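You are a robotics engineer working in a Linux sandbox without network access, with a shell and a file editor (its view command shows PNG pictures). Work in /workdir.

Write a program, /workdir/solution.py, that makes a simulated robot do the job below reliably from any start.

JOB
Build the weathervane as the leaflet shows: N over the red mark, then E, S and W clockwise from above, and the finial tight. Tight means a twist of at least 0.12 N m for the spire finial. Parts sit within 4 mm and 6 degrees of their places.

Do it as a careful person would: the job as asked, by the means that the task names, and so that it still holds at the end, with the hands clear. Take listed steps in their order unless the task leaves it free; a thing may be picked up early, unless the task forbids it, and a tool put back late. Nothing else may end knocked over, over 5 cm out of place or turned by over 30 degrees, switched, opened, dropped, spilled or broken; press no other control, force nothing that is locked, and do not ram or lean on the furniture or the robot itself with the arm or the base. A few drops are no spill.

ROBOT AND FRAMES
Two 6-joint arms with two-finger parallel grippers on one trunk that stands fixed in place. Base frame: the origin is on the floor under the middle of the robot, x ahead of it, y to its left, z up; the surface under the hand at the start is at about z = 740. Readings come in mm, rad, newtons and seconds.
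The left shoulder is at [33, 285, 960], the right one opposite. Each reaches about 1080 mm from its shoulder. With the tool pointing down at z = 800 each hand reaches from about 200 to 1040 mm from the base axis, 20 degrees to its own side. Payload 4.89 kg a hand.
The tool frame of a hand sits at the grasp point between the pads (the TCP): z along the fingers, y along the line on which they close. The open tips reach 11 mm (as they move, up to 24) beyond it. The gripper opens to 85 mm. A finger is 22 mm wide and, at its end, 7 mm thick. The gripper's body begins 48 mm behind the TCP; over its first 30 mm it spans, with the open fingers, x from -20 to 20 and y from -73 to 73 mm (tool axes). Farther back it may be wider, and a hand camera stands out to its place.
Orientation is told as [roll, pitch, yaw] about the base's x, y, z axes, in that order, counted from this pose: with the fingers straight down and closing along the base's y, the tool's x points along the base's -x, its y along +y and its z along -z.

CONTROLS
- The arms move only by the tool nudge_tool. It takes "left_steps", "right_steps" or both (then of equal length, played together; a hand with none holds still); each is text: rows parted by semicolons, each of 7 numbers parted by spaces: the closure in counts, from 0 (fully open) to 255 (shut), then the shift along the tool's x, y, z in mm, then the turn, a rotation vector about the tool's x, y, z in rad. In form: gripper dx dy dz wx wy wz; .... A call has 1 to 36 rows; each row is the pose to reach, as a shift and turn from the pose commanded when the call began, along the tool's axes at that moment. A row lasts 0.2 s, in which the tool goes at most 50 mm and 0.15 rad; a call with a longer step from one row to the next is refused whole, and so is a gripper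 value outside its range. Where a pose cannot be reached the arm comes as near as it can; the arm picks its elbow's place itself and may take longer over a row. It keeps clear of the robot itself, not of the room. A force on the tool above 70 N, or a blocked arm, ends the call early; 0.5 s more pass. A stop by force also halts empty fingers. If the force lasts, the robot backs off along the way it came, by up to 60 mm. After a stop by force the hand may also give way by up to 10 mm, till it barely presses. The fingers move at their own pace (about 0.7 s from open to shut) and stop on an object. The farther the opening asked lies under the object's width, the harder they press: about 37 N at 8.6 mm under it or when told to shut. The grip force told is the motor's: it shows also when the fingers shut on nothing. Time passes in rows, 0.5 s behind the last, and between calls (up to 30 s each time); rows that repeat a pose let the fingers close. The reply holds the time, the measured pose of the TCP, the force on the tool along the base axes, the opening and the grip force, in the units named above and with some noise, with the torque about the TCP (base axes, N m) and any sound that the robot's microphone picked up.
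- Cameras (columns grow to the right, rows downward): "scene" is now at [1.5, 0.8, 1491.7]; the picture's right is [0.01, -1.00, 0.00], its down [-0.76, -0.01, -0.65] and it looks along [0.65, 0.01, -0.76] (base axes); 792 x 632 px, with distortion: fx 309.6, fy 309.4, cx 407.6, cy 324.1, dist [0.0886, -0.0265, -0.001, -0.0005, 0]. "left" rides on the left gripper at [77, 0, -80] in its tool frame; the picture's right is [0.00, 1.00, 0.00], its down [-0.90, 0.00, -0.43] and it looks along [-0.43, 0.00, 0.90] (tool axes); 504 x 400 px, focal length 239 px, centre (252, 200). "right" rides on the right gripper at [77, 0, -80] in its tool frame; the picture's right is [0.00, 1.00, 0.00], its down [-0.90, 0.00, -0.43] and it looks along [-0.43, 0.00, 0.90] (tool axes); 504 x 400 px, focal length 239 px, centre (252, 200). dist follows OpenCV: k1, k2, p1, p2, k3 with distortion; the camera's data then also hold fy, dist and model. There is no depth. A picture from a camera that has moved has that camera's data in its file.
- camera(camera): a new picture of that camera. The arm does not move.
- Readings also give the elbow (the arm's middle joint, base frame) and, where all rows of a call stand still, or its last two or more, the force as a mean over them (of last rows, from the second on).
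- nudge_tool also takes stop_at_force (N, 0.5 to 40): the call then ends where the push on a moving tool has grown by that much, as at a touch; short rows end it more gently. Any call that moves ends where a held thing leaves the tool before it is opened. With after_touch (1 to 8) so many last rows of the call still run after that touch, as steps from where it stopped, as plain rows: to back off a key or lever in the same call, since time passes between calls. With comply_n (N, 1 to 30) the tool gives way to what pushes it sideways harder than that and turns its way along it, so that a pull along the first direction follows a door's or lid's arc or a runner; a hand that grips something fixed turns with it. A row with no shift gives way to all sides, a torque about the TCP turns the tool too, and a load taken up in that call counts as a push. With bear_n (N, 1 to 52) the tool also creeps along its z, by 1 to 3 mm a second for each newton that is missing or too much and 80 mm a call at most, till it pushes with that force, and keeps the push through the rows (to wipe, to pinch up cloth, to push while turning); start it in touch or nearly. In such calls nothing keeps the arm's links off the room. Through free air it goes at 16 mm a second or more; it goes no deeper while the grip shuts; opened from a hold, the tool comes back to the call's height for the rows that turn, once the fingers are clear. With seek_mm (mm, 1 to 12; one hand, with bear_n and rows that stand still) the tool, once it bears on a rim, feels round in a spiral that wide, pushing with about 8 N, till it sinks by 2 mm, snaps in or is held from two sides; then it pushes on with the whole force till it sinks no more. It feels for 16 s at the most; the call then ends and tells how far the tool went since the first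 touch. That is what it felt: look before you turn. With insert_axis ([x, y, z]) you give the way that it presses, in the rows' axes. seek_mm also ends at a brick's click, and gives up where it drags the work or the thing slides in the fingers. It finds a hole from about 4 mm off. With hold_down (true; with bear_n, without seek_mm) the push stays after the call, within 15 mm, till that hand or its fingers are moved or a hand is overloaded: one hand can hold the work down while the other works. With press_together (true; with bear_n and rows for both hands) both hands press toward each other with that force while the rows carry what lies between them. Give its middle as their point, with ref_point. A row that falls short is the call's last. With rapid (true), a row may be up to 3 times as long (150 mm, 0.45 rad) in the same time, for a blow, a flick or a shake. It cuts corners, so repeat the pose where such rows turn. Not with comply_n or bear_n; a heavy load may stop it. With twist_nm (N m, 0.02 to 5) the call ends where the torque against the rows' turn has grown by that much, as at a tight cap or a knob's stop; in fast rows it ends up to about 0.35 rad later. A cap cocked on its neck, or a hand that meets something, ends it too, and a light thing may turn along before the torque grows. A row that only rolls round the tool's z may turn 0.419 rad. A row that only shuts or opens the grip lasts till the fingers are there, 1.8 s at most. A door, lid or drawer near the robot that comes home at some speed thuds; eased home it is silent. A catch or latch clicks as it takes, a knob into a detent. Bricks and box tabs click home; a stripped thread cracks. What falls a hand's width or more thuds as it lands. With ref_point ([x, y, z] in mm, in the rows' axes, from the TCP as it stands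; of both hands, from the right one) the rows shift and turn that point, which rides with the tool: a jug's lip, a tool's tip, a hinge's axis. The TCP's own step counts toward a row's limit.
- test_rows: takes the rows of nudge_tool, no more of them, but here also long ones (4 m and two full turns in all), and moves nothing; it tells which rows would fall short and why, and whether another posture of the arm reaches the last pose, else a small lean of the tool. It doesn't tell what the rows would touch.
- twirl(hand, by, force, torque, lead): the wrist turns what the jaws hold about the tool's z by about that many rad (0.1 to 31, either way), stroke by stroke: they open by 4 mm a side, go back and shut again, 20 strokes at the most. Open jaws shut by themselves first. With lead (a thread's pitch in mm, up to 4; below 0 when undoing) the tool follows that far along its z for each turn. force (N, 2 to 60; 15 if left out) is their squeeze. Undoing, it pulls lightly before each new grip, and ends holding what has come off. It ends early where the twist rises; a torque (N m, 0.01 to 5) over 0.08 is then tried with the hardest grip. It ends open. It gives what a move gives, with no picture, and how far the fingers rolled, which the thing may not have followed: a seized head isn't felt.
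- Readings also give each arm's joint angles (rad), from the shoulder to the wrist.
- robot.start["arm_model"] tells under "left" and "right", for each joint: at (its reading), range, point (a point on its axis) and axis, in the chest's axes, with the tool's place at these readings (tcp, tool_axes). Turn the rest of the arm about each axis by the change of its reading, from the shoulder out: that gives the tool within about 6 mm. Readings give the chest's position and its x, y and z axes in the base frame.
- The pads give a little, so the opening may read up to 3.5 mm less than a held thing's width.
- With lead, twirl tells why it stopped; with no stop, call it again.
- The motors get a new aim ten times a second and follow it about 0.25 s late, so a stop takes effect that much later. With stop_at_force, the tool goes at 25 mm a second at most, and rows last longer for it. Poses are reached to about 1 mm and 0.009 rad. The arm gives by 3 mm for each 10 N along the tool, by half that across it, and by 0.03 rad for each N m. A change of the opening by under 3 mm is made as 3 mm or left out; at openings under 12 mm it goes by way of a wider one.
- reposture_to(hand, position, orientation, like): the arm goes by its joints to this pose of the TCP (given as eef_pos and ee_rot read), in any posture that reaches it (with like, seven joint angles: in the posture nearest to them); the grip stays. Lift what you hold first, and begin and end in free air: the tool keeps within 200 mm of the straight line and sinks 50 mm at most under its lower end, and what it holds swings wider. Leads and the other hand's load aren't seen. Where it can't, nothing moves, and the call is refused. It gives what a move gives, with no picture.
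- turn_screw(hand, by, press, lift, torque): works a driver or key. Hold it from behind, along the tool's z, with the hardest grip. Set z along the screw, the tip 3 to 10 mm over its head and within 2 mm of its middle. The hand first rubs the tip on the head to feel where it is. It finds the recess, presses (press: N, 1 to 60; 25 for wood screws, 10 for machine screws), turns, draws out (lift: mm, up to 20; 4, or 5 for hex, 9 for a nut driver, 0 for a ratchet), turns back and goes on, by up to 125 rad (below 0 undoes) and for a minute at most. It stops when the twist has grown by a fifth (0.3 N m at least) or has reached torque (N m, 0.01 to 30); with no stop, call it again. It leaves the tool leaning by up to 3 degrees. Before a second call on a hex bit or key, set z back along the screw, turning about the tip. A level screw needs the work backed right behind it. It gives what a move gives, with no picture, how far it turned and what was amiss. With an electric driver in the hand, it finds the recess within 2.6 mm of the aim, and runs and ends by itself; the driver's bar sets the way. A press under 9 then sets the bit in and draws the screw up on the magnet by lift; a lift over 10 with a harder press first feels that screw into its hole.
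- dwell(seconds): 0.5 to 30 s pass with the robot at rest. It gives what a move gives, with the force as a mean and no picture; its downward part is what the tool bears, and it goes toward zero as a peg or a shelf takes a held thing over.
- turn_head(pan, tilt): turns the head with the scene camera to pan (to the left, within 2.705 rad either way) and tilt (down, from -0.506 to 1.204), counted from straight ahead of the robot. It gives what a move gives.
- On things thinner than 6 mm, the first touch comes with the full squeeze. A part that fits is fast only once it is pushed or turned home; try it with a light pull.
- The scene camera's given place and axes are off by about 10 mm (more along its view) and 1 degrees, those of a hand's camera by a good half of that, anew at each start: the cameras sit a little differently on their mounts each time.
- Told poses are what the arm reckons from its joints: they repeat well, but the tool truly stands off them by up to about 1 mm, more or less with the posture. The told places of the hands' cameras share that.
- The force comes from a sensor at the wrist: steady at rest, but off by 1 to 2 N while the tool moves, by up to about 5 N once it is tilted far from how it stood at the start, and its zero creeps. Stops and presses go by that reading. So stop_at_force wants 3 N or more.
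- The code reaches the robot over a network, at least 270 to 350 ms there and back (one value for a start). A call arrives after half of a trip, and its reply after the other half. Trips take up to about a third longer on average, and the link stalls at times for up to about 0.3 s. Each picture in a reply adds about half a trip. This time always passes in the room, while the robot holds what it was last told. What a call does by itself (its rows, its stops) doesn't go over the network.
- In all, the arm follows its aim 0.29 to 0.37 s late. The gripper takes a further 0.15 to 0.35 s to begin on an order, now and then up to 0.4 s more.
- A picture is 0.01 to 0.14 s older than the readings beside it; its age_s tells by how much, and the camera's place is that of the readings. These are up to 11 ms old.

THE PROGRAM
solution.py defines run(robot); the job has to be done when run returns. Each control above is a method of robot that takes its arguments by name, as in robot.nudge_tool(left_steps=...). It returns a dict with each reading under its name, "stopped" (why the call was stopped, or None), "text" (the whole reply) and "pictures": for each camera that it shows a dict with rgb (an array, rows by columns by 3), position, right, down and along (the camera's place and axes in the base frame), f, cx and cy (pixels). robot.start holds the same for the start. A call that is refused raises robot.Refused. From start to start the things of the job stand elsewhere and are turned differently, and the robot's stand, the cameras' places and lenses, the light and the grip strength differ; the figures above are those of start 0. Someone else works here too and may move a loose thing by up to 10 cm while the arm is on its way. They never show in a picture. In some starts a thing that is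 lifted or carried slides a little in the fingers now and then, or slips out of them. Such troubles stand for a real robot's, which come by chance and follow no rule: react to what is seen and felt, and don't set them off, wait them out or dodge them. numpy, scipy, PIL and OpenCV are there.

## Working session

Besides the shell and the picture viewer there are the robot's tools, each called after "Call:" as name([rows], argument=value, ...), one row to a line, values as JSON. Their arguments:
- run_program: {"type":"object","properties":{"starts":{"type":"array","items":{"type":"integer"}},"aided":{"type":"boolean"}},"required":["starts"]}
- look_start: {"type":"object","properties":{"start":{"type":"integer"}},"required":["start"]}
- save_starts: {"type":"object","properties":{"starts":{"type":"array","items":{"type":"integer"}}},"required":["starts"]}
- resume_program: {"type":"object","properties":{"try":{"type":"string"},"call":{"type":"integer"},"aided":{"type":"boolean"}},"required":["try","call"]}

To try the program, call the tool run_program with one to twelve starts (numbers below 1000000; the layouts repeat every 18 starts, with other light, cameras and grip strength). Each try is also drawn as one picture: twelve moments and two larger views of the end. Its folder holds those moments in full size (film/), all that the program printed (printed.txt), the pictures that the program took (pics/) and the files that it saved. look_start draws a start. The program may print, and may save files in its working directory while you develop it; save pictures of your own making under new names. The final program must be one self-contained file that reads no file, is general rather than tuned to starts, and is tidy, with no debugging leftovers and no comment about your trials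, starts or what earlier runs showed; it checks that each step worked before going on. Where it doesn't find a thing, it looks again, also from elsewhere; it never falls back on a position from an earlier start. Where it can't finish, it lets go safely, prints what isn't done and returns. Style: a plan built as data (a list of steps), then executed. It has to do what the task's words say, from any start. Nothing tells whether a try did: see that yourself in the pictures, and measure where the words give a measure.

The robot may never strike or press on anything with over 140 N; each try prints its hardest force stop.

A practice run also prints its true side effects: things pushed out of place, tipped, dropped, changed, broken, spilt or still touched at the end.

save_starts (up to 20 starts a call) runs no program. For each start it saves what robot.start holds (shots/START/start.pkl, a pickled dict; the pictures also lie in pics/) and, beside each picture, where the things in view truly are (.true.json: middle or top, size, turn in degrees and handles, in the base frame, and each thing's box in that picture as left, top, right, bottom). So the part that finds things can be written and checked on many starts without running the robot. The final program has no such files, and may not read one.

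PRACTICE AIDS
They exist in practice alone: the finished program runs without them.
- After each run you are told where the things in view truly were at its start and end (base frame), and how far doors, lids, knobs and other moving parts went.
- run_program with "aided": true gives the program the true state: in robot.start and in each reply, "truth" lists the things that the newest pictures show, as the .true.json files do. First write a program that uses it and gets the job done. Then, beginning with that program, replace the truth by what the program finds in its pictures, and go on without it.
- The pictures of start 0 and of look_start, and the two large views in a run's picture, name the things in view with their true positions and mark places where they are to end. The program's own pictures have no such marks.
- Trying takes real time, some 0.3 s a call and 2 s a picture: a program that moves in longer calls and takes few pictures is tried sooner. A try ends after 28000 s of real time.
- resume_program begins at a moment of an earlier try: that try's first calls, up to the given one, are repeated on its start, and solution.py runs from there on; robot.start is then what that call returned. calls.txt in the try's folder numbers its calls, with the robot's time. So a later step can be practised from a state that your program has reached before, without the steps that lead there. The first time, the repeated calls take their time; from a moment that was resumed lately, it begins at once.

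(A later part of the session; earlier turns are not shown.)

```bash
cd /workdir/dev; cat s6*.py s7*.py
```

```text
# ---------------------------------------------------------------- grips

Grip = namedtuple("Grip", "cost tool width")


def pinch(cost, point, facing, slant, width, floor, edge=0):
    """A grip on a point of a part, drawn back till the finger tips stand at the floor's height.

    The point lies `edge` from the middle of the pads, towards their lower edge.
    """
    lean = np.radians(slant)
    lowest = point[2] - tip_reach(width) * np.cos(lean) - (11 - edge) * abs(np.sin(lean))
    back = max(0, floor - lowest) / np.cos(lean)
    return Grip(cost, tool_pose(point, facing, slant) @ shift(-edge * np.sign(slant), 0, -back), width)


def rolled(plain, height, angles):
    """The grips for a part that lies turned by such angles about a line along its x at this height."""
    return [grip._replace(cost=grip.cost + 30, tool=shift(z=height) @ turn("x", angle) @ shift(z=-height) @ grip.tool)
            for grip in plain for angle in angles]


@lru_cache(maxsize=None)
def grips(name):
    """The tool poses in which a part can be held, in its own frame."""
    if name in GLOBES:
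        width, back = (56, 7) if name == "large globe" else (39, 11)
        return [Grip(abs(slant) / 8, tool_pose(SHAPES[name].middle, 0, slant) @ shift(z=-back), width)
                for slant in (0, 20, 30, 37, 44, 52, 65, 80, -52, -65, -80)]
    if name == "hub":
        plain = [pinch(slant / 8 + floor, (0, 0, 14), 0, slant, 77, floor)
                 for slant in (0, 20, 35, 42, 50) for floor in (3, 6, 9)]
        return plain + rolled(plain, 13, [180])
    if name in LETTERS:
        ways = ((0, 1), (180, -1))
        plain = [pinch(cost + facing / 30, (x, 0, 6), facing, sign * slant, 12, floor) for facing, sign in ways
                 for cost, x, slant, floor in ((0, 7, 0, 1.8), (8, 7, -12, 1.8), (14, 13, 8, 1.8), (25, 21, 14, -5))]
        by_rod = [pinch(abs(slant - 30) / 5 + floor, (34.5 + slant / 8, 0, 6), facing, -sign * slant, 6, floor, slant / 5.5)
                  for facing, sign in ways for slant in (15, 30, 45) for floor in (2.4, 4)]
        by_block = [pinch(slant / 5, (17, 0, 6), facing, sign * slant, 12, 2.2, slant / 5.5)
                    for facing, sign in ways for slant in (0, 20)]
        return plain + rolled(by_rod + by_block, 6, (90, -90))
    if name == "arrow":
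        plain = [pinch(abs(slant) / 3 + abs(aside) / 2, (0, 0, 22), facing + aside, slant, 17, 4)
                 for facing in (0, 180) for aside in (0, 15, -15) for slant in (0, 15, -15, 30, -30)]
        by_shaft = [pinch(abs(slant) / 10, (x, 0, 22.3), facing, slant, 6, 18.3, abs(slant) / 5.5)
                    for x in (45, -33) for facing in (0, 180) for slant in (0, 30, -30)]
        return plain + rolled(by_shaft, 22.3, (90, -90))
    width = 22 if name == "ring" else 23
    plain = [pinch(cost, (0, 0, 6), 0, slant, width, floor, edge)
             for cost, slant, floor, edge in ((0, 0, 1.8, 0), (8, 20, 1.8, 5), (15, 45, 1.8, 8), (15, -45, 1.8, 8),
                                              (20, 45, -0.4, 2), (20, -45, -0.4, 2), (7, 3.2, 1.8, 0))]
    return plain + [Grip(30, tool_pose((0, 0, 7), 0, slant) @ shift(z=-18), width) for slant in (65, -65, 90, -90)]


@lru_cache(maxsize=None)
def pinches(name):
    """All the ways of pinching some piece of a part between opposite faces, in its own frame."""
    solids = [solid for solid in SHAPES[name].solids if solid.facing is None]
    balance = np.average([solid.middle for solid in solids], axis=0, weights=[solid.hull.volume for solid in solids])
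    surface, found = np.vstack([solid.surface(1.2) for solid in solids]), []
    for closing, angle in product((np.eye(4), turn("x", 90), *(turn("z", a) for a in (45, 90, 135))), range(0, 360, 15)):
        axes = shift(*balance) @ closing @ turn("y", angle)
        points = carried(inverse(axes), surface)
        for x, depth in product(range(-90, 91, 5), (4, 5.5, 8, 11, 15, 20)):
            strip = points[abs(points[:, 0] - x) < 13]
            tip = strip[:, 2].min(initial=np.inf) + depth
            near = strip[strip[:, 2] < tip + 1]
            held = near[(abs(near[:, 0] - x) < 9) & (near[:, 2] < tip - 2)]
            if not len(held) or not max(2.8, np.ptp(near[:, 1]) - 1.5) < np.ptp(held[:, 1]) < FULL_GAP - 7:
                continue
            low, high = held[:, 1].min(), held[:, 1].max()
            one, two = (held[abs(held[:, 1] - face) < 0.5][:, ::2] for face in (low, high))
            first, last = np.maximum(one.min(0), two.min(0)), np.minimum(one.max(0), two.max(0))
            if (last - first).min() > -0.5 and (last - first).max() > 2:
                cost = np.linalg.norm(first + last) / 6 + 30 / (tip - first[1]) + 30 / (2 + (last - first).max())
                tool = axes @ shift(x, (low + high) / 2, tip - tip_reach(high - low))
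                found += [Grip(cost, tool @ turn("z", roll), high - low) for roll in (0, 180)]
    return found


def way_in_and_out(tool):
    """Some poses that a hand passes as it goes into a grip and lifts."""
    return [tool @ shift(z=-z) for z in (0, 15, 30, 55)] + [shift(z=z) @ tool for z in (20, 45)]


def opening(width):
    return min(FULL_GAP, width + 12)


def awkwardness(hand, tool):
    """A cost for a pose that turns the wrist far or lies across the other arm's side."""
    skeleton = arm_skeleton(hand, tool)
    if skeleton is None:
        return np.inf
    return skeleton.roll ** 2 + max(0, -SIDE[hand] * tool[1, 3]) / 25


def easiest(hand, frames, grip, tightness, limit):
    """The part's pose among the frames that suits the grip best, with its cost; no pose if none is under the limit."""
    best = (limit, None)
    for cost, k in sorted((awkwardness(hand, frame @ grip.tool), k) for k, frame in enumerate(frames)):
        if cost >= best[0]:
            break
        best = min(best, (cost + tightness(frames[k] @ grip.tool), frames[k]), key=lambda pair: pair[0])
    return best


def meetings(name, giving, taking):
    """Poses of a part in the air between the arms in which two grips on it lean equally from above, lowest first."""
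    pointing = unit(giving.tool[:3, 2] + taking.tool[:3, 2])
    level = turn("y", 180) @ inverse(pointed(shift(*SHAPES[name].middle), pointing))
    return [[shift(x, y, TABLE + height) @ turn("z", yaw) @ level
             for x, y, yaw in product((470, 600, 730), (-140, 0, 140), range(0, 360, 30))] for height in (110, 200, 330)]


def view_pose(target, distance, facing, slant):
    """The tool pose that shows the target between the middle of the picture and the side away from the fingers."""
    tool = tool_pose((0, 0, 0), facing, slant)
    dip = np.radians(12 + slant / 4)
    return shift(*(target - carried(tool, MOUNT[:3, 3] + distance * np.array([-np.sin(dip), 0, np.cos(dip)])))) @ tool
# ---------------------------------------------------------------- looking round

KINDS = [["globe board"], ["letter board"], ["arrow"], list(LETTERS), ["hub"], ["large globe"], ["small globe"],
         ["finial"], ["ring"]]
OVER_ALL, OVER_PARTS = 1030.0, 830.0


def parking(hand):
    return [tool_pose((450, SIDE[hand] * y, 1180)) for y in range(460, 270, -20)]


class Scout:
    """Moves the arms through free air and keeps the knowledge of the bench up to date."""

    def __init__(self, robot):
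        self.arms = [Arm(robot, hand) for hand in SIDE]
        self.bench = Bench()
        self.floor = OVER_ALL
        self.in_doubt = False
        DEV["builder"] = self  # dev

    def other(self, arm):
        return self.arms[arm is self.arms[0]]

    def obstacles(self, arm, other_tool=None, but=()):
        """What the arm has to keep clear of, with the other hand at this pose or else parked."""
        other = self.other(arm)
        held = [Thing(other.load.shape, other_tool @ other.load.frame)] if other.load and other_tool is not None else []
        other_tool = parking(other.hand)[0] if other_tool is None else other_tool
        things = self.bench.things(but) + held + [Thing(hand_shape(round(other.gap), True), other_tool)]
        return Obstacles(things, self.floor, self.bench.table, arm_skeleton(other.hand, other_tool, False).balls)

    def travel(self, arm, goals, margin=0):
        """Goes to the first of the goals to which there is a clear way; tells whether there was one."""
        obstacles = self.obstacles(arm, self.other(arm).tool)
        for room in (15, 5):
            free = (goal for goal in goals if obstacles.clearances(arm.hand, goal, arm.gap, arm.load).min() > margin)
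            for goal in islice(free, 4):
                poses = obstacles.way(arm.hand, arm.aim, goal, arm.gap, arm.load, room)
                if poses:
                    arm.follow(poses)
                    return True
        note("no way", arm.hand, goals[0][:3, 3])  # dev
        return False

    def park(self, arm):
        if SIDE[arm.hand] * arm.aim[1, 3] < 270 or arm.aim[2, 3] < 1170:
            self.travel(arm, parking(arm.hand), 10)

    def withdraw(self):
        """Takes both hands away from the work, the lower one first."""
        for arm in sorted(self.arms, key=lambda arm: arm.aim[2, 3]):
            with suppress(Trouble):
                self.park(arm)

    def view(self, arm):
        """A new view. What the hand holds is measured in it, and from then on counts as a part of the hand."""
        view = arm.view()
        if arm.load:
            arm.load = measured(arm.load, [view], self.bench.things())
            note("  held", against([n for n in SHAPES if SHAPES[n] is arm.load.shape][0], view.tool @ arm.load.frame))  # dev
            view.hand.append(Thing(arm.load.shape, view.tool @ arm.load.frame))
        return view

    def show(self, arm):
        """Holds the part up and measures it with both hands' cameras at once."""
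        other, side = self.other(arm), SIDE[arm.hand]
        goals = [shift(x, 60 * side, 1000) @ turn("z", yaw - heading(arm.aim[:3, 1])) @ pose(arm.aim[:3, :3])
                 for x in (620, 540) for yaw in (40, 140, 220, 320)]
        if self.travel(arm, sorted(goals, key=lambda goal: awkwardness(arm.hand, goal)), 15):
            views = [arm.view()]
            views += self.glance(other, carried(arm.tool @ arm.load.frame, arm.load.shape.middle), 190, 90 * side, 45)
            for view in views[1:]:
                view.hand += views[0].hand
            arm.load = measured(arm.load, views, self.bench.things())
            note("  shown", against([n for n in SHAPES if SHAPES[n] is arm.load.shape][0], arm.tool @ arm.load.frame))  # dev
        arm.sure = arm.load.frame
        self.park(other)

    def look(self, arm, *vantage):
        """A glance, with the other arm out of the way."""
        self.park(self.other(arm))
        return self.glance(arm, *vantage)

    def glance(self, arm, target, distance, facing, slant):
        """A list with a view of the target as nearly from there as the arm can take it; else an empty one."""
        options = sorted(product(range(-180, 180, 20), {slant, 0, 15, 25, 45}, (1, 1.3, 1.7, 2.4)),
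                         key=lambda o: abs(o[0]) / 20 + abs(o[1] - slant) / 10 + (o[2] - 1) * 5)
        goals = [view_pose(target, distance * far, facing + aside, lean) for aside, lean, far in options]
        return [self.view(arm)] if self.travel(arm, goals, 15) else []

    def overview(self, stations=((520, 330), (800, 300), (680, 60)), height=1090, facing=0):
        """Views of the whole table from above."""
        views = []
        for arm in sorted(self.arms, key=lambda arm: arm.aim[2, 3]):
            side = SIDE[arm.hand]
            self.park(self.other(arm))
            for x, y in stations:
                goals = [tool_pose((x - back, side * (y - back), height), side * facing, -10) for back in (0, 40, 80)]
                if self.travel(arm, goals, 20):
                    views.append(self.view(arm))
        return views

    def calibrate(self, arm, views):
        """Learns how the arm's camera sits, from views of the foot on several sides; returns those views."""
        side, foot = SIDE[arm.hand], self.bench.frames["foot"]
        close = []
        for height, *how in ((50, 290, 0, 0), (50, 290, 85 * side, 0), (90, 220, 35 * side, 35),
                             (90, 220, -50 * side, 35), (160, 170, -50 * side, 45), (50, 290, -85 * side, 0)):
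            close += self.look(arm, carried(foot, (0, 0, height)), *how)
        own = close + [view for view in views if view.camera is arm.camera]
        foot, matched = fit(Thing(SHAPES["foot"], foot), own, [], (15, 15, 0.5, 0.01, 0.01, 5),
                            reaches=(16, 12, 8, 6, 4, 3, 2, 2), camera=arm.camera)
        note("calibrate", arm.hand, len(close), matched, unscrew(arm.camera.correction) * [1, 1, 1, 57, 57, 57], against("foot", foot))  # dev
        if matched < 0.7:
            arm.camera.correction = np.eye(4)
            raise Trouble(f"the {arm.hand} camera's pictures of the foot do not agree")
        self.bench.enter("foot", foot)
        return close

    def survey(self):
        """Finds everything on the table, beginning anew from other sides if the pictures do not serve."""
        for facing in (0, 40, -30, 20):
            try:
                return self.map_table(facing)
            except Trouble as trouble:
                print(f"Looking round: {trouble}")
                note("TROUBLE", trouble)  # dev
                self.withdraw()
        raise Trouble("the table could not be made out")

    def map_table(self, facing):
        """Finds the table's edges and the larger things, calibrates the cameras and then seeks the parts."""
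        self.floor, self.bench = OVER_ALL, Bench()
        views = self.overview(facing=facing)
        for arm in self.arms:
            arm.camera.balance([view for view in views if view.camera is arm.camera])
        self.bench.find_edges(views)
        for name in ("foot", "leaflet"):
            if not self.bench.find([name], views, least=0.05):
                raise Trouble(f"the {name} was not found")
        note("table", self.bench.table.ravel())  # dev
        self.floor = OVER_PARTS
        close = [view for arm in self.arms[::-1] for view in self.calibrate(arm, views)]
        views += close[::3]
        self.bench.find(["leaflet"], views)
        for names in KINDS:
            self.bench.find(names, views)
        self.seek(views)

    def take_stock(self):
        """Looks over the whole table again after something unforeseen."""
        self.floor = OVER_ALL
        views = self.overview()
        self.bench.check(views)
        self.seek(views)
        self.in_doubt = False

    def missing(self, names):
        held = [arm.load.shape for arm in self.arms if arm.load]
        return [name for name in names if name not in self.bench.frames and SHAPES[name] not in held]

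    def seek(self, views):
        """Seeks what is missing: in the given views, then at its board and last place, then all over the table."""
        def nearby():
            boards = [board for board, stock in STOCK.items() if any(self.missing(names) for names, _ in stock)]
            places = [place for name, place in self.bench.last_seen.items() if name in boards or self.missing([name])]
            return [view for x, y, _ in places for facing, slant in ((0, 0), (50, 25), (-50, 25))
                    for view in self.look(self.arms[int(y < 0)], np.array([x, y, TABLE]), 260, facing, slant)]

        def all_over():
            return self.overview(((430, 400), (650, 420), (880, 330), (880, 80), (470, 100)), 990, 30)

        self.floor = OVER_PARTS
        for more in (lambda: views, nearby, all_over):
            fresh = more() if self.missing(SHAPES) else []
            for names in filter(None, map(self.missing, KINDS if fresh else [])):
                self.bench.find(names, fresh, ANYHOW)
        self.floor = TABLE
        if self.missing(SHAPES):
            self.bench.mirages.clear()

    def inspect(self, arm, name):
        """Measures a part from close by on two sides, and on others where it is not seen well; returns the views."""
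        frame, side = self.bench.frames[name], SIDE[arm.hand]
        target = carried(frame, (35, 0, 15) if name in LETTERS else SHAPES[name].middle)
        raised, slant = target[2] > TABLE + 65, 22 if name == "ring" else 45
        if name in (*LETTERS, "arrow"):
            across = wrapped(heading(frame[:3, 0]) + 90, 180)
            sides = [(across, 30), (across - 90 * np.sign(across), 0)]
        else:
            sides = [(-40 * side, slant), (30 * side, slant)] if raised else [(-45 * side, 30), (45 * side, 0)]
        arm.set_gap(FULL_GAP)
        for aside, distance in ((0, 160), (-45 * side, 200)):
            views = [view for facing, slant in sides for view in self.look(arm, target, distance, facing + aside, slant)]
            if self.bench.update(name, views):
                return self.find_bore(arm, name, views) if name in GLOBES and not raised else views
        self.bench.disbelieve(name)
        raise Trouble(f"the {name} is not where it was")

    def find_bore(self, arm, name, views):
        """Looks at a globe from more sides till its bore is seen; returns all views."""
        for facing in (45, 0, -90, 100, -140, None):
            frame = self.bench.frames[name]
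            turned = bore_seen(Thing(SHAPES[name], frame), views)
            if turned is not None:
                self.bench.enter(name, turned)
                self.bench.update(name, views)
                break
            if facing is not None:
                views += self.look(arm, carried(frame, SHAPES[name].middle), 160, facing * SIDE[arm.hand], 40)
        return views
```

```bash
cd /workdir/dev; cat s8*.py
```

```text
# ---------------------------------------------------------------- the plan

Step = namedtuple("Step", "part on place entry twist", defaults=[0])
Handover = namedtuple("Handover", "part grips")
Move = namedtuple("Move", "cost arm grip frame")

SOCKET = shift(SOCKET_OUT, 0, SOCKET_TOP)
PLAN = [
    Step("large globe", "foot", shift(z=50), MAST_TOP - 50),
    Step("hub", "foot", shift(z=102), MAST_TOP - 102),
    Step("N", "hub", turn("z", 0) @ SOCKET, PEG),
    Step("E", "hub", turn("z", -90) @ SOCKET, PEG),
    Step("S", "hub", turn("z", 180) @ SOCKET, PEG),
    Step("W", "hub", turn("z", 90) @ SOCKET, PEG),
    Step("small globe", "foot", shift(z=128), MAST_TOP - 128),
    Step("ring", "foot", shift(z=164), MAST_TOP - 164),
    Step("arrow", "foot", shift(z=176), MAST_TOP - 176),
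    Step("finial", "foot", shift(z=210.4), MAST_TOP - 210.4, twist=0.2),
]
FEELERS = [np.eye(4), np.eye(4), shift(x=1.5), shift(x=-1.5), shift(y=1.2) @ turn("z", 2), shift(y=-1.2) @ turn("z", -2)]
VANTAGES = [shift(-12, 18), shift(-12, -18), shift(-15), np.eye(4)]


def hover_height(step):
    return step.entry + (8 if step.twist else 12)


class Planner(Scout):
    """Chooses the arm, the grip and the stopovers by which a part gets to its place."""

    def __init__(self, robot):
        super().__init__(robot)
        self.used = Counter()
        self.failed_meetings = []

    def seat(self, step):
        return self.bench.frames[step.on] @ step.place if step.on else step.place

    def table_places(self, name, postures=UPRIGHT, yaws=range(0, 360, 60)):
        """Steps that set a part down on the free spots of the table."""
        obstacles, shape = Obstacles(self.bench.things([name])), SHAPES[name]
        frames = [shift(*spot) @ turn("z", yaw) @ shift(z=-carried(posture, shape.points)[:, 2].min()) @ posture
                  for spot in self.bench.free_spots() for posture in postures for yaw in yaws]
        return [Step(name, None, frame, 10) for frame in frames if obstacles.to_boxes(frame, shape.boxes).min() > 20]

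    def places(self, step):
        """The step itself, then stopovers: places from which the part can go on to it with a new grip."""
        name, onward = step.part, [step]
        yield step
        if name in LETTERS:
            vacant = [other.place for other in PLAN if other.part in LETTERS and other.part not in self.bench.mounted]
            stopovers = [step._replace(place=place @ turn("z", yaw)) for place in vacant for yaw in (0, 90, -90)]
        elif name == "arrow":
            stopovers = [step._replace(place=step.place @ turn("z", yaw)) for yaw in range(45, 360, 45)]
        else:
            stopovers = self.table_places(name, yaws=[0] if name in ROUND else range(0, 360, 60))
        if name in SELF_RIGHTING:
            stopovers += self.table_places(name, [turn("y", 25)])
        for stopover in stopovers:
            if self.best_move(step, self.seat(stopover)):
                onward.append(stopover)
                yield stopover
        if name not in ROUND:
            onward = [Handover(name, {arm: self.onward_grips(arm, onward) for arm in self.arms})]
            yield onward[0]
        if name not in GLOBES:
            fallen = self.table_places(name, [turn("x", a) for a in ([180] if name == "hub" else (90, -90))])
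            yield from (lying for lying in fallen if any(self.best_move(place, lying.place) for place in onward[:2]))

    def onward_grips(self, arm, places):
        """The grips with which the arm can put a part in one of the places, the best first."""
        name = places[0].part
        obstacles, costs = self.obstacles(arm, but=[name]), {}
        for (rank, place), (number, grip) in product(enumerate(places), enumerate(grips(name))):
            if number not in costs and self.best_seat(arm, obstacles, place, grip)[1] is not None:
                costs[number] = grip.cost + 50 * min(rank, 1)
        return [grips(name)[number]._replace(cost=costs[number], tool=other @ grips(name)[number].tool)
                for number in sorted(costs, key=costs.get) for other in symmetries(name)]

    def best_seat(self, arm, obstacles, place, grip, limit=np.inf):
        """The cost of putting the part down with this grip and the pose that it then has; none if it cannot be done."""
        def tightness(tool):
            if place.on and (tool[2, 0] > 0.55 or abs(tool[2, 1]) > 0.3):
                return np.inf
            path = [shift(z=z) @ tool for z in np.linspace(2.5, hover_height(place), 3 + int(place.entry / 25))]
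            path += [backed(arm.hand, path[0], back) for back in (25, 50)]
            return obstacles.tightness(arm.hand, path, opening(grip.width) - 4)

        if isinstance(place, Handover):
            return self.best_meeting(arm, obstacles, place, grip, limit)[:2]
        if place.twist and (angle_between(-grip.tool[:3, 2], UP) > 4.5 or np.linalg.norm(grip.tool[:2, 3]) > 2.5):
            return limit, None
        return easiest(arm.hand, [self.seat(place) @ other for other in symmetries(place.part)], grip, tightness, limit)

    def best_meeting(self, giver, obstacles, handover, giving, limit=np.inf):
        """The cost of passing the part from this grip to the other hand, its pose then, and that hand's grip."""
        taker, shape = self.other(giver), SHAPES[handover.part]
        hand = Obstacles([Thing(hand_shape(round(gap), True), giving.tool) for gap in (giving.width, opening(giving.width))])
        for taking in handover.grips[taker]:
            path = [taking.tool @ shift(z=-back) for back in (0, 25, 55)]
            if (taking.cost > limit or angle_between(giving.tool[:3, 2], taking.tool[:3, 2]) < 60
                    or min(hand.to_boxes(tool, hand_boxes(opening(taking.width))).min() for tool in path) < 3):
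                continue
            around = self.obstacles(taker, but=[handover.part])
            sides = [(giver, obstacles, giving), (taker, around, taking)]

            def roomy(frame):
                return (all(max(difference(frame, other)) > 25 for other in self.failed_meetings)
                        and obstacles.to_boxes(frame, shape.boxes).min() > 20
                        and all(near.beside(other.hand, frame @ other_grip.tool).clearances(
                            arm.hand, frame @ grip.tool @ shift(z=-back), opening(grip.width)).min() > 20
                            for (arm, near, grip), (other, _, other_grip) in (sides, sides[::-1])
                            for back in (55, 0, 140)))

            for frames in meetings(handover.part, giving, taking):
                costs = [awkwardness(giver.hand, frame @ giving.tool) + awkwardness(taker.hand, frame @ taking.tool)
                         for frame in frames]
                for cost, frame in [(costs[k], frames[k]) for k in np.argsort(costs)[:40] if costs[k] < np.inf]:
                    if roomy(frame):
                        return (taking.cost + cost, frame, taking) if taking.cost + cost < limit else (limit, None, None)
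        return limit, None, None

    def best_move(self, place, start, anywhere=False):
        """The arm and grip that best bring the part from a pose to the place, or anywhere; None if there are none."""
        name, best = place.part, Move(np.inf, None, None, None)
        frames = [start @ other for other in symmetries(name)]
        for arm in self.arms:
            obstacles = self.obstacles(arm, but=[name])
            for grip in grips(name):
                def tightness(tool):
                    return (obstacles.tightness(arm.hand, way_in_and_out(tool), opening(grip.width))
                            + obstacles.tightness(arm.hand, [tool], grip.width) / 2)

                cost = grip.cost + 3 * self.used[name, arm.hand, grip.tool.tobytes()]
                taking, frame = easiest(arm.hand, frames, grip, tightness, best.cost - cost)
                if frame is not None and anywhere:
                    return Move(cost + taking, arm, grip, frame)
                if frame is not None:
                    putting, seat = self.best_seat(arm, obstacles, place, grip, best.cost - cost - taking)
                    if seat is not None:
                        best = Move(cost + taking + putting, arm, grip, frame)
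        return best if best.arm else None

    def rescue(self, name):
        """The arm and pinch that best get a part out of a tight spot; None if there are none."""
        frame, best = self.bench.frames[name], Move(np.inf, None, None, None)
        for arm in self.arms:
            around, with_part = self.obstacles(arm, but=[name]), self.obstacles(arm)
            options = [(grip.cost + angle_between(-(frame @ grip.tool)[:3, 2], UP) / 4
                        + 10 * self.used[name, arm.hand, grip.tool.tobytes()], grip) for grip in pinches(name)
                       if (frame @ grip.tool)[2, 2] < -0.1]
            for cost, grip in sorted(options, key=lambda option: option[0]):
                tool = frame @ grip.tool
                cost += awkwardness(arm.hand, tool) if cost < best.cost else 0
                if cost < best.cost and with_part.to_boxes(tool, hand_boxes(opening(grip.width))).min() > 1:
                    cost += (around.tightness(arm.hand, way_in_and_out(tool), opening(grip.width))
                             + around.tightness(arm.hand, [tool], grip.width)) / 3
                    best = min(best, Move(cost, arm, grip, frame), key=lambda move: move.cost)
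        return best if best.arm else None

    def next_move(self, step):
        """The move that takes the part to its place, or else to a stopover; None if there is neither."""
        start = self.bench.frames[step.part]
        places = self.places(step) if self.best_move(step, start, anywhere=True) else ()
        return next(filter(None, (self.best_move(place, start) for place in places)), None)

    def clearing(self, step):
        """A step that sets aside the loose part which keeps the hand from the step's own."""
        frames = self.bench.frames
        for name in [name for name in frames if name not in (*FLAT, *LETTERS, *self.bench.mounted, step.part)]:
            if np.linalg.norm(carried(frames[name], SHAPES[name].points) - frames[step.part][:3, 3], axis=1).min() < 120:
                frame = frames.pop(name)
                helps = self.next_move(step)
                frames[name] = frame
                for place in self.table_places(name) if helps else ():
                    if self.best_move(place, frame):
                        return place
        raise Trouble(f"there is no grip for the {step.part}")

    def fitting(self, arm, place):
        """The pose of the held part at the place that suits the present grip; None if none does."""
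        return self.best_seat(arm, self.obstacles(arm), place, arm.grip)[1]

    def last_resorts(self, arm, name):
        """Steps that lay the held part on the table as it hangs under the hand."""
        posture = turn("y", 180) @ pose(arm.load.frame[:3, :3])
        tips = carried(posture @ inverse(arm.load.frame), (0, 0, tip_reach(arm.width)))[2]
        lift = max(0, carried(posture, SHAPES[name].points)[:, 2].min() - tips)
        return [place._replace(place=shift(z=lift) @ place.place)
                for place in self.table_places(name, [posture], range(0, 360, 90))]


# ---------------------------------------------------------------- the work

class Builder(Planner):
    """Carries out the steps of the plan."""

    def __init__(self, robot):
        super().__init__(robot)
        self.active = self.arms[0]
        self.tight = False

    def seated(self, step, height=3.0):
        """Whether the part was last seen in its place, or no more than so much above it."""
        seat, frame, middle = self.seat(step), self.bench.frames[step.part], SHAPES[step.part].middle
        error = carried(frame, middle) - carried(seat, middle)
        if not step.on:
            return np.linalg.norm(error) < 30
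        askew = min(difference(seat @ other, frame)[1] for other in symmetries(step.part))
        return np.linalg.norm(error[:2]) < 3.5 and -3.5 < error[2] < height and (askew < 6 or step.part in ROUND)

    def identify(self, step):
        """Inspects the step's part, making sure of a letter by reading it; returns the views."""
        name, frames = step.part, self.bench.frames
        for _ in LETTERS:
            if name not in frames:
                break
            if not self.seated(step, 10):
                move = self.best_move(step, frames[name])
                self.active = move.arm if move else self.arms[int(frames[name][1, 3] < 0)]
            views = self.inspect(self.active, name)
            letter = name in LETTERS and read_letter(frames[name], views)
            if not letter or letter in (name, *self.bench.mounted):
                return views
            swapped = {letter: frames.pop(name), name: frames.pop(letter, None)}
            frames.update({key: frame for key, frame in swapped.items() if frame is not None})
        raise Trouble(f"the {name} was not found")

    def take(self, name, move, views):
        """Picks the part up, after a last look at it from just outside the grip."""
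        arm, grip, middle = move.arm, move.grip, SHAPES[name].middle
        note("move", name, arm.hand, move.cost, grip.tool[:3, 3], grip.width, "slant %.0f" % angle_between(-grip.tool[:3, 2], UP))  # dev
        self.reach_for(name, move)
        view = self.view(arm)
        seen, merit = self.bench.refine(name, move.frame, [view], slack=LOOSE)
        note("before", merit, np.array(difference(seen, move.frame)))  # dev
        if merit < FAIR / 2 or np.linalg.norm(carried(seen, middle) - carried(move.frame, middle)) > 6:
            raise Trouble(f"the {name} has moved")
        frame = levelled(name, self.bench.refine(name, move.frame, views + [view])[0])
        note("final", np.array(difference(frame, move.frame)), against(name, frame))  # dev
        self.grasp(arm, name, frame, grip)
        self.lift(arm, name, frame)

    def lift(self, arm, name, frame):
        """Raises the gripped part clear of what it stood on, and measures it in the fingers."""
        on_mast = np.linalg.norm((frame - self.bench.frames["foot"])[:2, 3]) < 10
        height, inside = TABLE + MAST_TOP + 12 - frame[2, 3] if on_mast else 45, arm.aim
        del self.bench.frames[name]
        self.bench.mirages.clear()
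        if arm.line(shift(z=height) @ inside, 15, stop_at_force=20):
            arm.line(inside, stop_at_force=8)
            self.bench.enter(name, frame)
            arm.let_go()
            raise Trouble(f"the {name} does not come away")
        self.view(arm)

    def approach(self, arm, frame, grip):
        """Opens the fingers and brings them just outside the grip; tells whether there was a way."""
        arm.set_gap(opening(grip.width))
        return self.travel(arm, [frame @ grip.tool @ shift(z=-55)])

    def reach_for(self, name, move):
        """Brings the move's hand just outside its grip, with the other one out of the way."""
        self.used[name, move.arm.hand, move.grip.tool.tobytes()] += 1
        self.active = move.arm
        self.park(self.other(move.arm))
        if not self.approach(move.arm, move.frame, move.grip):
            raise Trouble(f"the {move.arm.hand} hand has no way to the {name}")

    def grasp(self, arm, name, frame, grip):
        """Goes in and grips; backs out again if the fingers do not close on the part's width."""
        outside, inside = arm.aim, frame @ grip.tool
        if not arm.line(inside, stop_at_force=8) or difference(arm.tool, inside)[0] < 2.5:
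            held = inverse(arm.tool) @ frame
            arm.set_gap(0)
            note("gap", arm.gap, unscrew(inverse(arm.aim) @ arm.tool) * [1, 1, 1, 57, 57, 57], arm.force)  # dev
            if -3.5 < arm.gap - grip.width < 2.5:
                arm.load, arm.sure, arm.width, arm.misses = Thing(SHAPES[name], held), held, arm.gap, 0
                return
            arm.set_gap(opening(grip.width))
        arm.line(outside, stop_at_force=15)
        raise Trouble(f"the {name} could not be gripped")

    def hand_over(self, giver, handover):
        """Holds the part out, has the other hand grip it, and lets go."""
        taker = self.other(giver)
        self.park(taker)
        for _ in range(5):
            _, planned, grip = self.best_meeting(giver, self.obstacles(giver), handover, giver.grip)
            if planned is None:
                return
            if self.travel(giver, [planned @ giver.grip.tool]):
                self.view(giver)
                frame = giver.tool @ giver.load.frame
                note("HANDOVER", frame[:3, 3], against(handover.part, frame))  # dev
                if giver.slid:
                    return
                if max(difference(planned, frame)) > 5:
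                    continue
                if self.approach(taker, frame, grip):
                    break
            self.failed_meetings.append(planned)
        else:
            raise Trouble(f"the hands cannot meet to pass the {handover.part} on")
        self.grasp(taker, handover.part, frame, grip)
        self.active = taker
        giver.let_go()
        self.park(giver)
        self.view(taker)

    def sight(self, arm, step):
        """Measures the held part and what it goes on in one view; tells whether the view showed the latter."""
        views = [self.view(arm)]
        if step.on and not self.bench.update("foot", views, AT_REST):
            return False
        if step.on == "hub":
            self.bench.enter("hub", self.bench.refine("hub", self.bench.frames["hub"], views, slack=ON_MAST)[0])
            note("hub", against("hub", self.bench.frames["hub"]))  # dev
        return True

    def confirm_foot(self, arm):
        """Makes sure from above that the foot still stands where it did; returns the views."""
        foot = self.bench.frames["foot"]
        views = [view for facing in (-35, 35) for view in self.look(arm, carried(foot, (0, 0, 110)), 260, facing, 15)]
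        if not self.bench.update("foot", views, AT_REST):
            raise Trouble("the foot is not where it was")
        return views

    def put(self, arm, step, feeler):
        """Brings the held part over the step's place, a little aside if so told; lets go if it goes home."""
        name, hover, confirmed = step.part, hover_height(step), False

        def above(height):
            return shift(z=height) @ self.seat(step) @ turned @ arm.grip.tool

        note("put", "direct" if any(step is s for s in PLAN) else "STOPOVER %s %.0f %.0f" % (step.place[:3, 3], heading(step.place[:3, 0]), angle_between(step.place[:3, 2], UP)), unscrew(feeler)[:2])  # dev
        self.park(self.other(arm))
        for _ in range(5):
            frame = self.fitting(arm, step)
            if frame is None:
                return
            turned = inverse(self.seat(step)) @ frame @ feeler
            planned = above(hover)
            if not self.travel(arm, [planned @ aside for aside in VANTAGES]):
                raise Trouble(f"there is no way to the place of the {name}")
            seen = self.sight(arm, step)
            if arm.slid:
                return
            if not seen and not confirmed:
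                confirmed = self.confirm_foot(arm)
            elif max(difference(planned, above(hover))) < 5:
                break
        else:
            raise Trouble(f"the {name} does not stay put in the fingers")
        top = above(hover)
        if (arm.line(top, stop_at_force=8) or arm.line(above(step.entry + 4), stop_at_force=8)
                or not self.lower(arm, above(0), step.entry - 1.1 if step.twist else 6)):
            note("MISS")  # dev
            arm.misses += 1
            arm.line(shift(z=(top - arm.aim)[2, 3]) @ arm.aim, stop_at_force=25)
            return
        self.bench.enter(name, self.seat(step))
        if step.twist:
            self.tighten(arm, step)
        arm.let_go()

    def lower(self, arm, home, within):
        """Lowers the held part; tells whether it bears on something no higher than so much above its seat."""
        free, height = arm.rest(), np.inf
        for depth in (2.5, 4, 4, 4):
            stopped = arm.line(shift(z=-depth) @ home, 2, stop_at_force=11)
            before, height = height, (arm.tool - home)[2, 3]
            note("lower", bool(stopped), arm.force - free, (arm.tool - home)[:3, 3])  # dev
            if height < within and (stopped or (arm.rest() - free)[2] > 3):
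                return True
            if before - height < 3:
                break
        return False

    def tighten(self, arm, step):
        """Screws the part down till the wrist feels the step's twist twice in a row, and ends with a firmer turn."""
        arm.load, felt = None, 0
        for _ in range(8):
            stopped = arm.twirl(12, torque=step.twist)
            felt = felt + 1 if stopped and "torque asked for" in stopped else 0
            if felt == 2 or (stopped and not felt):
                break
        self.tight = felt == 2
        if self.tight:
            arm.twirl(1, torque=1.4 * step.twist)

    def retighten(self, step, move):
        """Goes on screwing a part that is on its thread; takes it off again if it has jammed short of its seat."""
        arm, grip = move.arm, move.grip
        frame, jammed, self.tight = move.frame, self.tight, False
        self.reach_for(step.part, move)
        self.grasp(arm, step.part, frame, grip)
        load, arm.load = arm.load, None
        for _ in range(4 * jammed):
            arm.twirl(-12)
            if arm.gap < grip.width + 2:
                arm.load = load
                return self.lift(arm, step.part, frame)
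        self.tighten(arm, step)
        return arm.let_go()

    def deliver(self, arm, places):
        """Takes the held part to the first of the places that its grip allows."""
        if arm.slid or arm.misses in (1, 4):
            self.show(arm)
        place = next((place for place in places if self.fitting(arm, place) is not None), None)
        if place is None:
            raise Trouble("the part cannot be put down")
        if isinstance(place, Handover):
            self.hand_over(arm, place)
        else:
            self.put(arm, place, FEELERS[arm.misses % len(FEELERS)])

    def advance(self, step):
        """Takes the next action for a part that is not in a hand; tells whether it is seen to be fitted instead."""
        views = self.identify(step)
        if self.seated(step, 2 if step.twist else 3) and (self.tight or not step.twist):
            return True
        frame = self.bench.frames[step.part]
        if step.twist and self.seated(step, step.entry):
            move = self.best_move(step, pointed(frame, UP))
            if not move:
                raise Trouble(f"there is no grip to turn the {step.part}")
            self.retighten(step, move)
            return False
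        move = self.next_move(step)
        if move:
            self.take(step.part, move, views)
        else:
            self.carry_out(self.clearing(step))
        return False

    def carry_out(self, step):
        """Goes on from whatever state the part is in till it is seen in its place."""
        troubles = 0
        for _ in range(40):
            try:
                if self.in_doubt:
                    self.take_stock()
                arm = self.active
                if arm.load:
                    places = islice(self.places(step), int(arm.misses >= len(FEELERS)), None)
                    self.deliver(arm, chain(places, self.last_resorts(arm, step.part)))
                elif self.advance(step):
                    if step.on:
                        self.bench.enter(step.part, self.seat(step))
                        self.bench.mounted.append(step.part)
                    return
            except Trouble as trouble:
                print(f"Fitting the {step.part}: {trouble}")
                note("TROUBLE", trouble)  # dev
                self.in_doubt, troubles = True, troubles + 1
                if troubles > 7:
                    break
        self.lay_down(step.part)
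        raise Trouble(f"the {step.part} could not be fitted")

    def lay_down(self, name):
        """Sets the part down on the table if it is still in a hand."""
        arm = self.active
        for _ in range(3):
            if arm.load:
                with suppress(Trouble):
                    self.deliver(arm, chain(self.table_places(name), self.last_resorts(arm, name)))

    def review(self):
        """Looks at the finished build from two sides; returns the steps of letters that are no longer in place."""
        views = self.confirm_foot(self.active)
        doubtful = [step for step in PLAN if step.part in LETTERS
                    and not (self.bench.update(step.part, views) and self.seated(step))]
        for step in doubtful:
            self.bench.mounted.remove(step.part)
        return doubtful


def run(robot):
    builder = Builder(robot)
    try:
        builder.survey()
        for step in PLAN:
            builder.carry_out(step)
        for step in builder.review():
            builder.carry_out(step)
        print("The weathervane is built and its finial is tight.")
    except Trouble as trouble:
        left = [step.part for step in PLAN if step.part not in builder.bench.mounted]
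        print(f"Stopped because {trouble}. Not fitted: {', '.join(left) or 'nothing'}.")
    finally:
        builder.withdraw()
```

```bash
cd /workdir/dev; cat t_drop.py; cat drop.py; cat m2.sh; cat h_lie.py; cat sub.py; cat res.py; cat ld.py
```

```text
import sys,time
sys.argv,args=sys.argv[:1],sys.argv[1:]
__name__='x'; exec(open('/workdir/dev/drop.py').read()); note=lambda *a:None
def builder(L,k,f):
    class R: start=pickle.load(open('/workdir/shots/5/start.pkl','rb'))
    b=Builder(R); P,_=state(L,k); b.bench.frames=P; b.bench.mounted=[s.part for s in PLAN[:k]]; b.floor=TABLE
    back=max(1040,P['leaflet'][0,3]+130); left=max(560,max(f[1,3] for f in P.values())+150); b.bench.table=np.array([[back-850,left-1300],[back,left]])
    P[PLAN[k].part]=f; return b
if args:
  for i,(L,k,f) in enumerate(pickle.load(open(f'/tmp/drops_{args[0]}.pkl','rb'))):
    if args[1:] and str(i) not in args[1:]: continue
    b=builder(L,k,f); s=PLAN[k]; t=time.time(); r='move'; m=b.next_move(s); t1=time.time()-t
    if not m:
        m=b.rescue(s.part); r='RESCUE' if m else 'NONE'
        if m: r+=' w%.0f at %s slant %.0f'%(m.grip.width,m.grip.tool[:3,3],angle_between(-(f@m.grip.tool)[:3,2],UP))
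    c=carried(f,SHAPES[s.part].middle)
    print(args[0],i,L,s.part,'tilt %.0f'%angle_between(f[:3,2],UP),'h %.0f'%(c[2]-740),'foot',carried(inverse(b.bench.frames['foot']),c)[:2],r,'cost %.0f'%m.cost if m else '','%.0f+%.0fs'%(t1,time.time()-t-t1),flush=True)
"""python drop.py SEED N: rough resting poses of dropped parts -> /tmp/drops_SEED.pkl"""
import sys,os,json,glob,time; os.chdir('/tmp')
src=open('/workdir/dev/mock.py').read()
exec(open('/workdir/solution.py').read())
def layout(L):
    g=dict(globals()); g['L']=L
    exec(src[src.index('import glob'):src.index('def rgb')],g)
    return {n:g['truepose'](n,g['TT'][k]) for n,k in NAMES.items() if k in g['TT']}
def state(L,k):
    P=layout(L); start=P[PLAN[k].part]
    for s in PLAN[:k]: P[s.part]=P[s.on]@s.place
    del P[PLAN[k].part]
    return P,start
def settle(name,P,xy,rng):
    sh=SHAPES[name]; so=[s for s in sh.solids if s.facing is None]
    w=np.array([s.hull.volume*(1 if s.paint=='brass' or len(so)==1 else .6) for s in so]); com=np.average([s.middle for s in so],0,w)
    pts=np.vstack([s.points for s in so]+[sh.surface[rng.permutation(len(sh.surface))[:250]]])-com
    if name in GLOBES: pts=so[0].points-com
    q=np.vstack([(s.scatter(200,rng)[0]-s.middle)*.8+s.middle-com for s in so]); ww=np.repeat(w/w.sum()/200,200)
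    I=np.eye(3)*(ww@(q**2).sum(1))-(q.T*ww)@q; Ii=np.linalg.inv(I)
    env=[s.placed(f) for n,f in P.items() for s in SHAPES[n].solids if s.facing is None]
    lo=np.array([s.points.min(0) for s in env]); hi=np.array([s.points.max(0) for s in env])
    R=Rotation.random(random_state=rng.integers(1e9)).as_matrix(); rad=np.linalg.norm(pts,axis=1).max()
    x=np.r_[xy,TABLE+60+rad]; v=np.r_[rng.normal(size=2)*80,-200.]; om=rng.normal(size=3)*4; dt=6e-4; still=0
    for it in range(5000):
        r=pts@R.T; p=r+x; C=[]
        m=p[:,2]<TABLE
        if m.any(): C.append((r[m],np.tile(UP,(m.sum(),1)),TABLE-p[m,2]))
        for j in np.nonzero((lo<p.max(0)).all(1)&(hi>p.min(0)).all(1))[0]:
            i=np.nonzero((p>lo[j]).all(1)&(p<hi[j]).all(1))[0]
            if len(i):
                d=p[i]@env[j].planes[:,:3].T+env[j].planes[:,3]; k=d.argmax(1); dd=d.max(1); m=dd<0
                if m.any(): C.append((r[i[m]],env[j].planes[k[m],:3],-dd[m]))
        F=np.array([0,0,-9810.]); T=np.zeros(3); Iw=R@Ii@R.T
        if C:
            rr,nn,dd=(np.concatenate(c) for c in zip(*C)); vel=v+np.cross(om,rr); vn=(vel*nn).sum(1); vt=vel-vn[:,None]*nn
            fn=np.maximum(6e4*dd-120*vn*np.minimum(dd/.1,1),0)/len(dd)**.7
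            sp=np.linalg.norm(vt,axis=1)+1e-9; f=fn[:,None]*nn-vt*np.minimum(.5*fn/sp,120/len(dd))[:,None]
            F=F+f.sum(0); T=np.cross(rr,f).sum(0); om*=1-dt*(12 if name in ROUND else 3)
        v=v+F*dt; v[2]=max(v[2],-500); om=om+Iw@T*dt; x=x+v*dt; R=Rotation.from_rotvec(om*dt).as_matrix()@R
        still=still+1 if np.linalg.norm(v)<18 and np.linalg.norm(om)<.25 else 0
        if still>150: break
    return pose(R,x-R@com),still>150
if __name__=='__main__':
    rng=np.random.default_rng(int(sys.argv[1])); out=[]
    while len(out)<int(sys.argv[2]):
        L,k=int(rng.integers(18)),int(rng.integers(10)); P,start=state(L,k); n=PLAN[k].part
        u=min(1,rng.uniform(0,1.2)); xy=(start[:2,3]*(1-u)+P['foot'][:2,3]*u)+rng.normal(size=2)*40
        if np.linalg.norm(xy-P['foot'][:2,3])<45: continue
        f,ok=settle(n,P,xy,rng); c=carried(f,SHAPES[n].middle)
        if ok and c[0]>300 and c[2]<TABLE+80: out.append((L,k,f)); pickle.dump(out,open(f'/tmp/drops_{sys.argv[1]}.pkl','wb'))
#!/bin/bash
# m2.sh L1 L2 ...: mock runs, two at a time
cd /workdir/dev; printf '%s\n' "$@" | OMP_NUM_THREADS=1 OPENBLAS_NUM_THREADS=1 xargs -P2 -I{} sh -c 'python mock.py {} $HOOK > /tmp/o{}.txt 2>&1'
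for l in "$@"; do tail -n 4 /tmp/o$l.txt; done
# all letters and the arrow lie on the table, hub upside down, finial and ring on their sides
import random; random.seed(L)
def lay(n,post):
    for _ in range(3000):
        f=shift(random.uniform(max(420,m.back-780),min(900,m.back-130)),random.uniform(-480,min(450,m.left-130)),740)@turn('z',random.uniform(0,360))@post; f[2,3]+=740-carried(f,SHAPES[n].points)[:,2].min()
        if n in LETTERS: f=f@shift(22,0,0)@turn('z',3*np.sign(-f[2,1]))@shift(-22,0,0)
        if Obstacles([Thing(SHAPES[k],g) for k,g in m.P.items() if k!=n]).to_boxes(f,SHAPES[n].boxes).min()>=25: m.P[n]=f; print('laid',n,f[:3,3],round(heading(f[:3,0]))); return
for n in os.environ.get('LIE','E,W,arrow,hub,finial,ring').split(','):
    lay(n,turn('x',180 if n=='hub' else 109 if n=='finial' else random.choice((90,-90))))
def settle_(s,h):
    for n in SELF_RIGHTING:
        f=s.P[n]
        if all(v[0]!=n for v in s.held.values()) and f[2,3]<770 and 2<min(angle_between(f[:3,2],UP),180-angle_between(f[:3,2],UP))<35:
            f=pointed(f,UP*np.sign(f[2,2])); f[2,3]+=740-carried(f,SHAPES[n].points)[:,2].min(); s.P[n]=f
m.hook=settle_
def sub(f,a,b):
    s=open('/workdir/dev/'+f).read(); assert s.count(a)==1,(f,a,s.count(a)); open('/workdir/dev/'+f,'w').write(s.replace(a,b))
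def cut(f,a,b,new):
    s=open('/workdir/dev/'+f).read(); i=s.index(a); j=s.index(b,i) if b else len(s); open('/workdir/dev/'+f,'w').write(s[:i]+new+s[j:])
"""python res.py RUN CALL [extra.py]: builds solution.py so that it resumes after a camera call of that run"""
import sys,glob,pickle,base64,subprocess
r=glob.glob(f'/workdir/runs/{sys.argv[1]}*')[0]; call=int(sys.argv[2]); S=[]; f=open(r+'/shots.pkl','rb')
try:
    while 1: S.append(pickle.load(f))
except EOFError: pass
n=sum(1 for l in open(r+'/calls.txt') if 'camera' in l and int(l.split()[0])<=call)
allc=sum(1 for l in open(r+'/calls.txt') if 'camera' in l); n-=allc-len(S)
last={p['hand']:p for p in S}; p=S[min(n,len(S)-1)] if len(sys.argv)>4 else S[n-1]
st=dict(frames=p['frames'],table=p.get('table',[[250,-660],[1070,656.]]),mounted=p.get('mounted',[]),cams={h:(last[h]['correction'],last[h]['tone']) for h in last},load=p['load'],hand=p['hand'])
open('/tmp/state.py','w').write(f'''STATE=pickle.loads(base64.b64decode({base64.b64encode(pickle.dumps(st))!r}))
def restore(self,*a):
    self.bench.frames=dict(STATE['frames']); self.bench.table=np.array(STATE['table']); self.bench.mounted=list(STATE['mounted']); self.floor=TABLE
    for a in self.arms:
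        if a.hand in STATE['cams']: a.camera.correction,a.camera.tone=STATE['cams'][a.hand]
        a.closure=255 if a.readings[a.hand+'_grip_force']>5 else int(np.clip(round(255*(1-a.gap/85)),0,255))
    self.bench.last_seen={{n:carried(f,SHAPES[n].middle) for n,f in self.bench.frames.items()}}
    self.active=[a for a in self.arms if a.hand==STATE['hand']][0]
    if STATE['load'] is not None:
        self.active.load=Thing(SHAPES[[s.part for s in PLAN if s.part not in self.bench.frames][0]],STATE['load']); self.active.width=self.active.gap; self.active.sure=STATE['load']
    SKIP.extend(STATE['mounted'])
SKIP=[]
_co=Builder.carry_out
def carry_out(self,step):
    if step.part in SKIP: SKIP.remove(step.part)
    else: _co(self,step)
Builder.carry_out=carry_out
Builder.survey=restore
''')
print(r,'shot',n-1,st['mounted']); subprocess.run(['python','/workdir/dev/build.py','/tmp/state.py']+sys.argv[3:4])
# load solution + a Builder restored from a shot of a mock or real run: b=restore('/tmp/m6',78)
import os,glob; os.chdir('/tmp')
exec(open('/workdir/solution.py').read())
def note(*a): print(*a)
def loadshots(d):
    S=[];f=open(d+'/shots.pkl','rb')
    try:
        while 1: S.append(pickle.load(f))
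    except EOFError: pass
    return S
def restore(d,i):
    p=loadshots(d)[i]
    class R: start=pickle.load(open('/workdir/shots/5/start.pkl','rb'))
    b=Builder(R); b.bench.frames=dict(p['frames']); b.bench.table=np.array(p['table']); b.bench.mounted=list(p['mounted']); b.floor=TABLE; b.p=p
    return b
def setarm(arm,tool,gap,load=None):
    arm.readings=dict(arm.readings); arm.readings.update({arm.hand+'_eef_pos':tool[:3,3],arm.hand+'_ee_rot':Rotation.from_matrix((tool@turn('y',180))[:3,:3]).as_euler('xyz'),arm.hand+'_finger_gap':gap}); arm.aim=tool; arm.load=load; arm.width=gap
```

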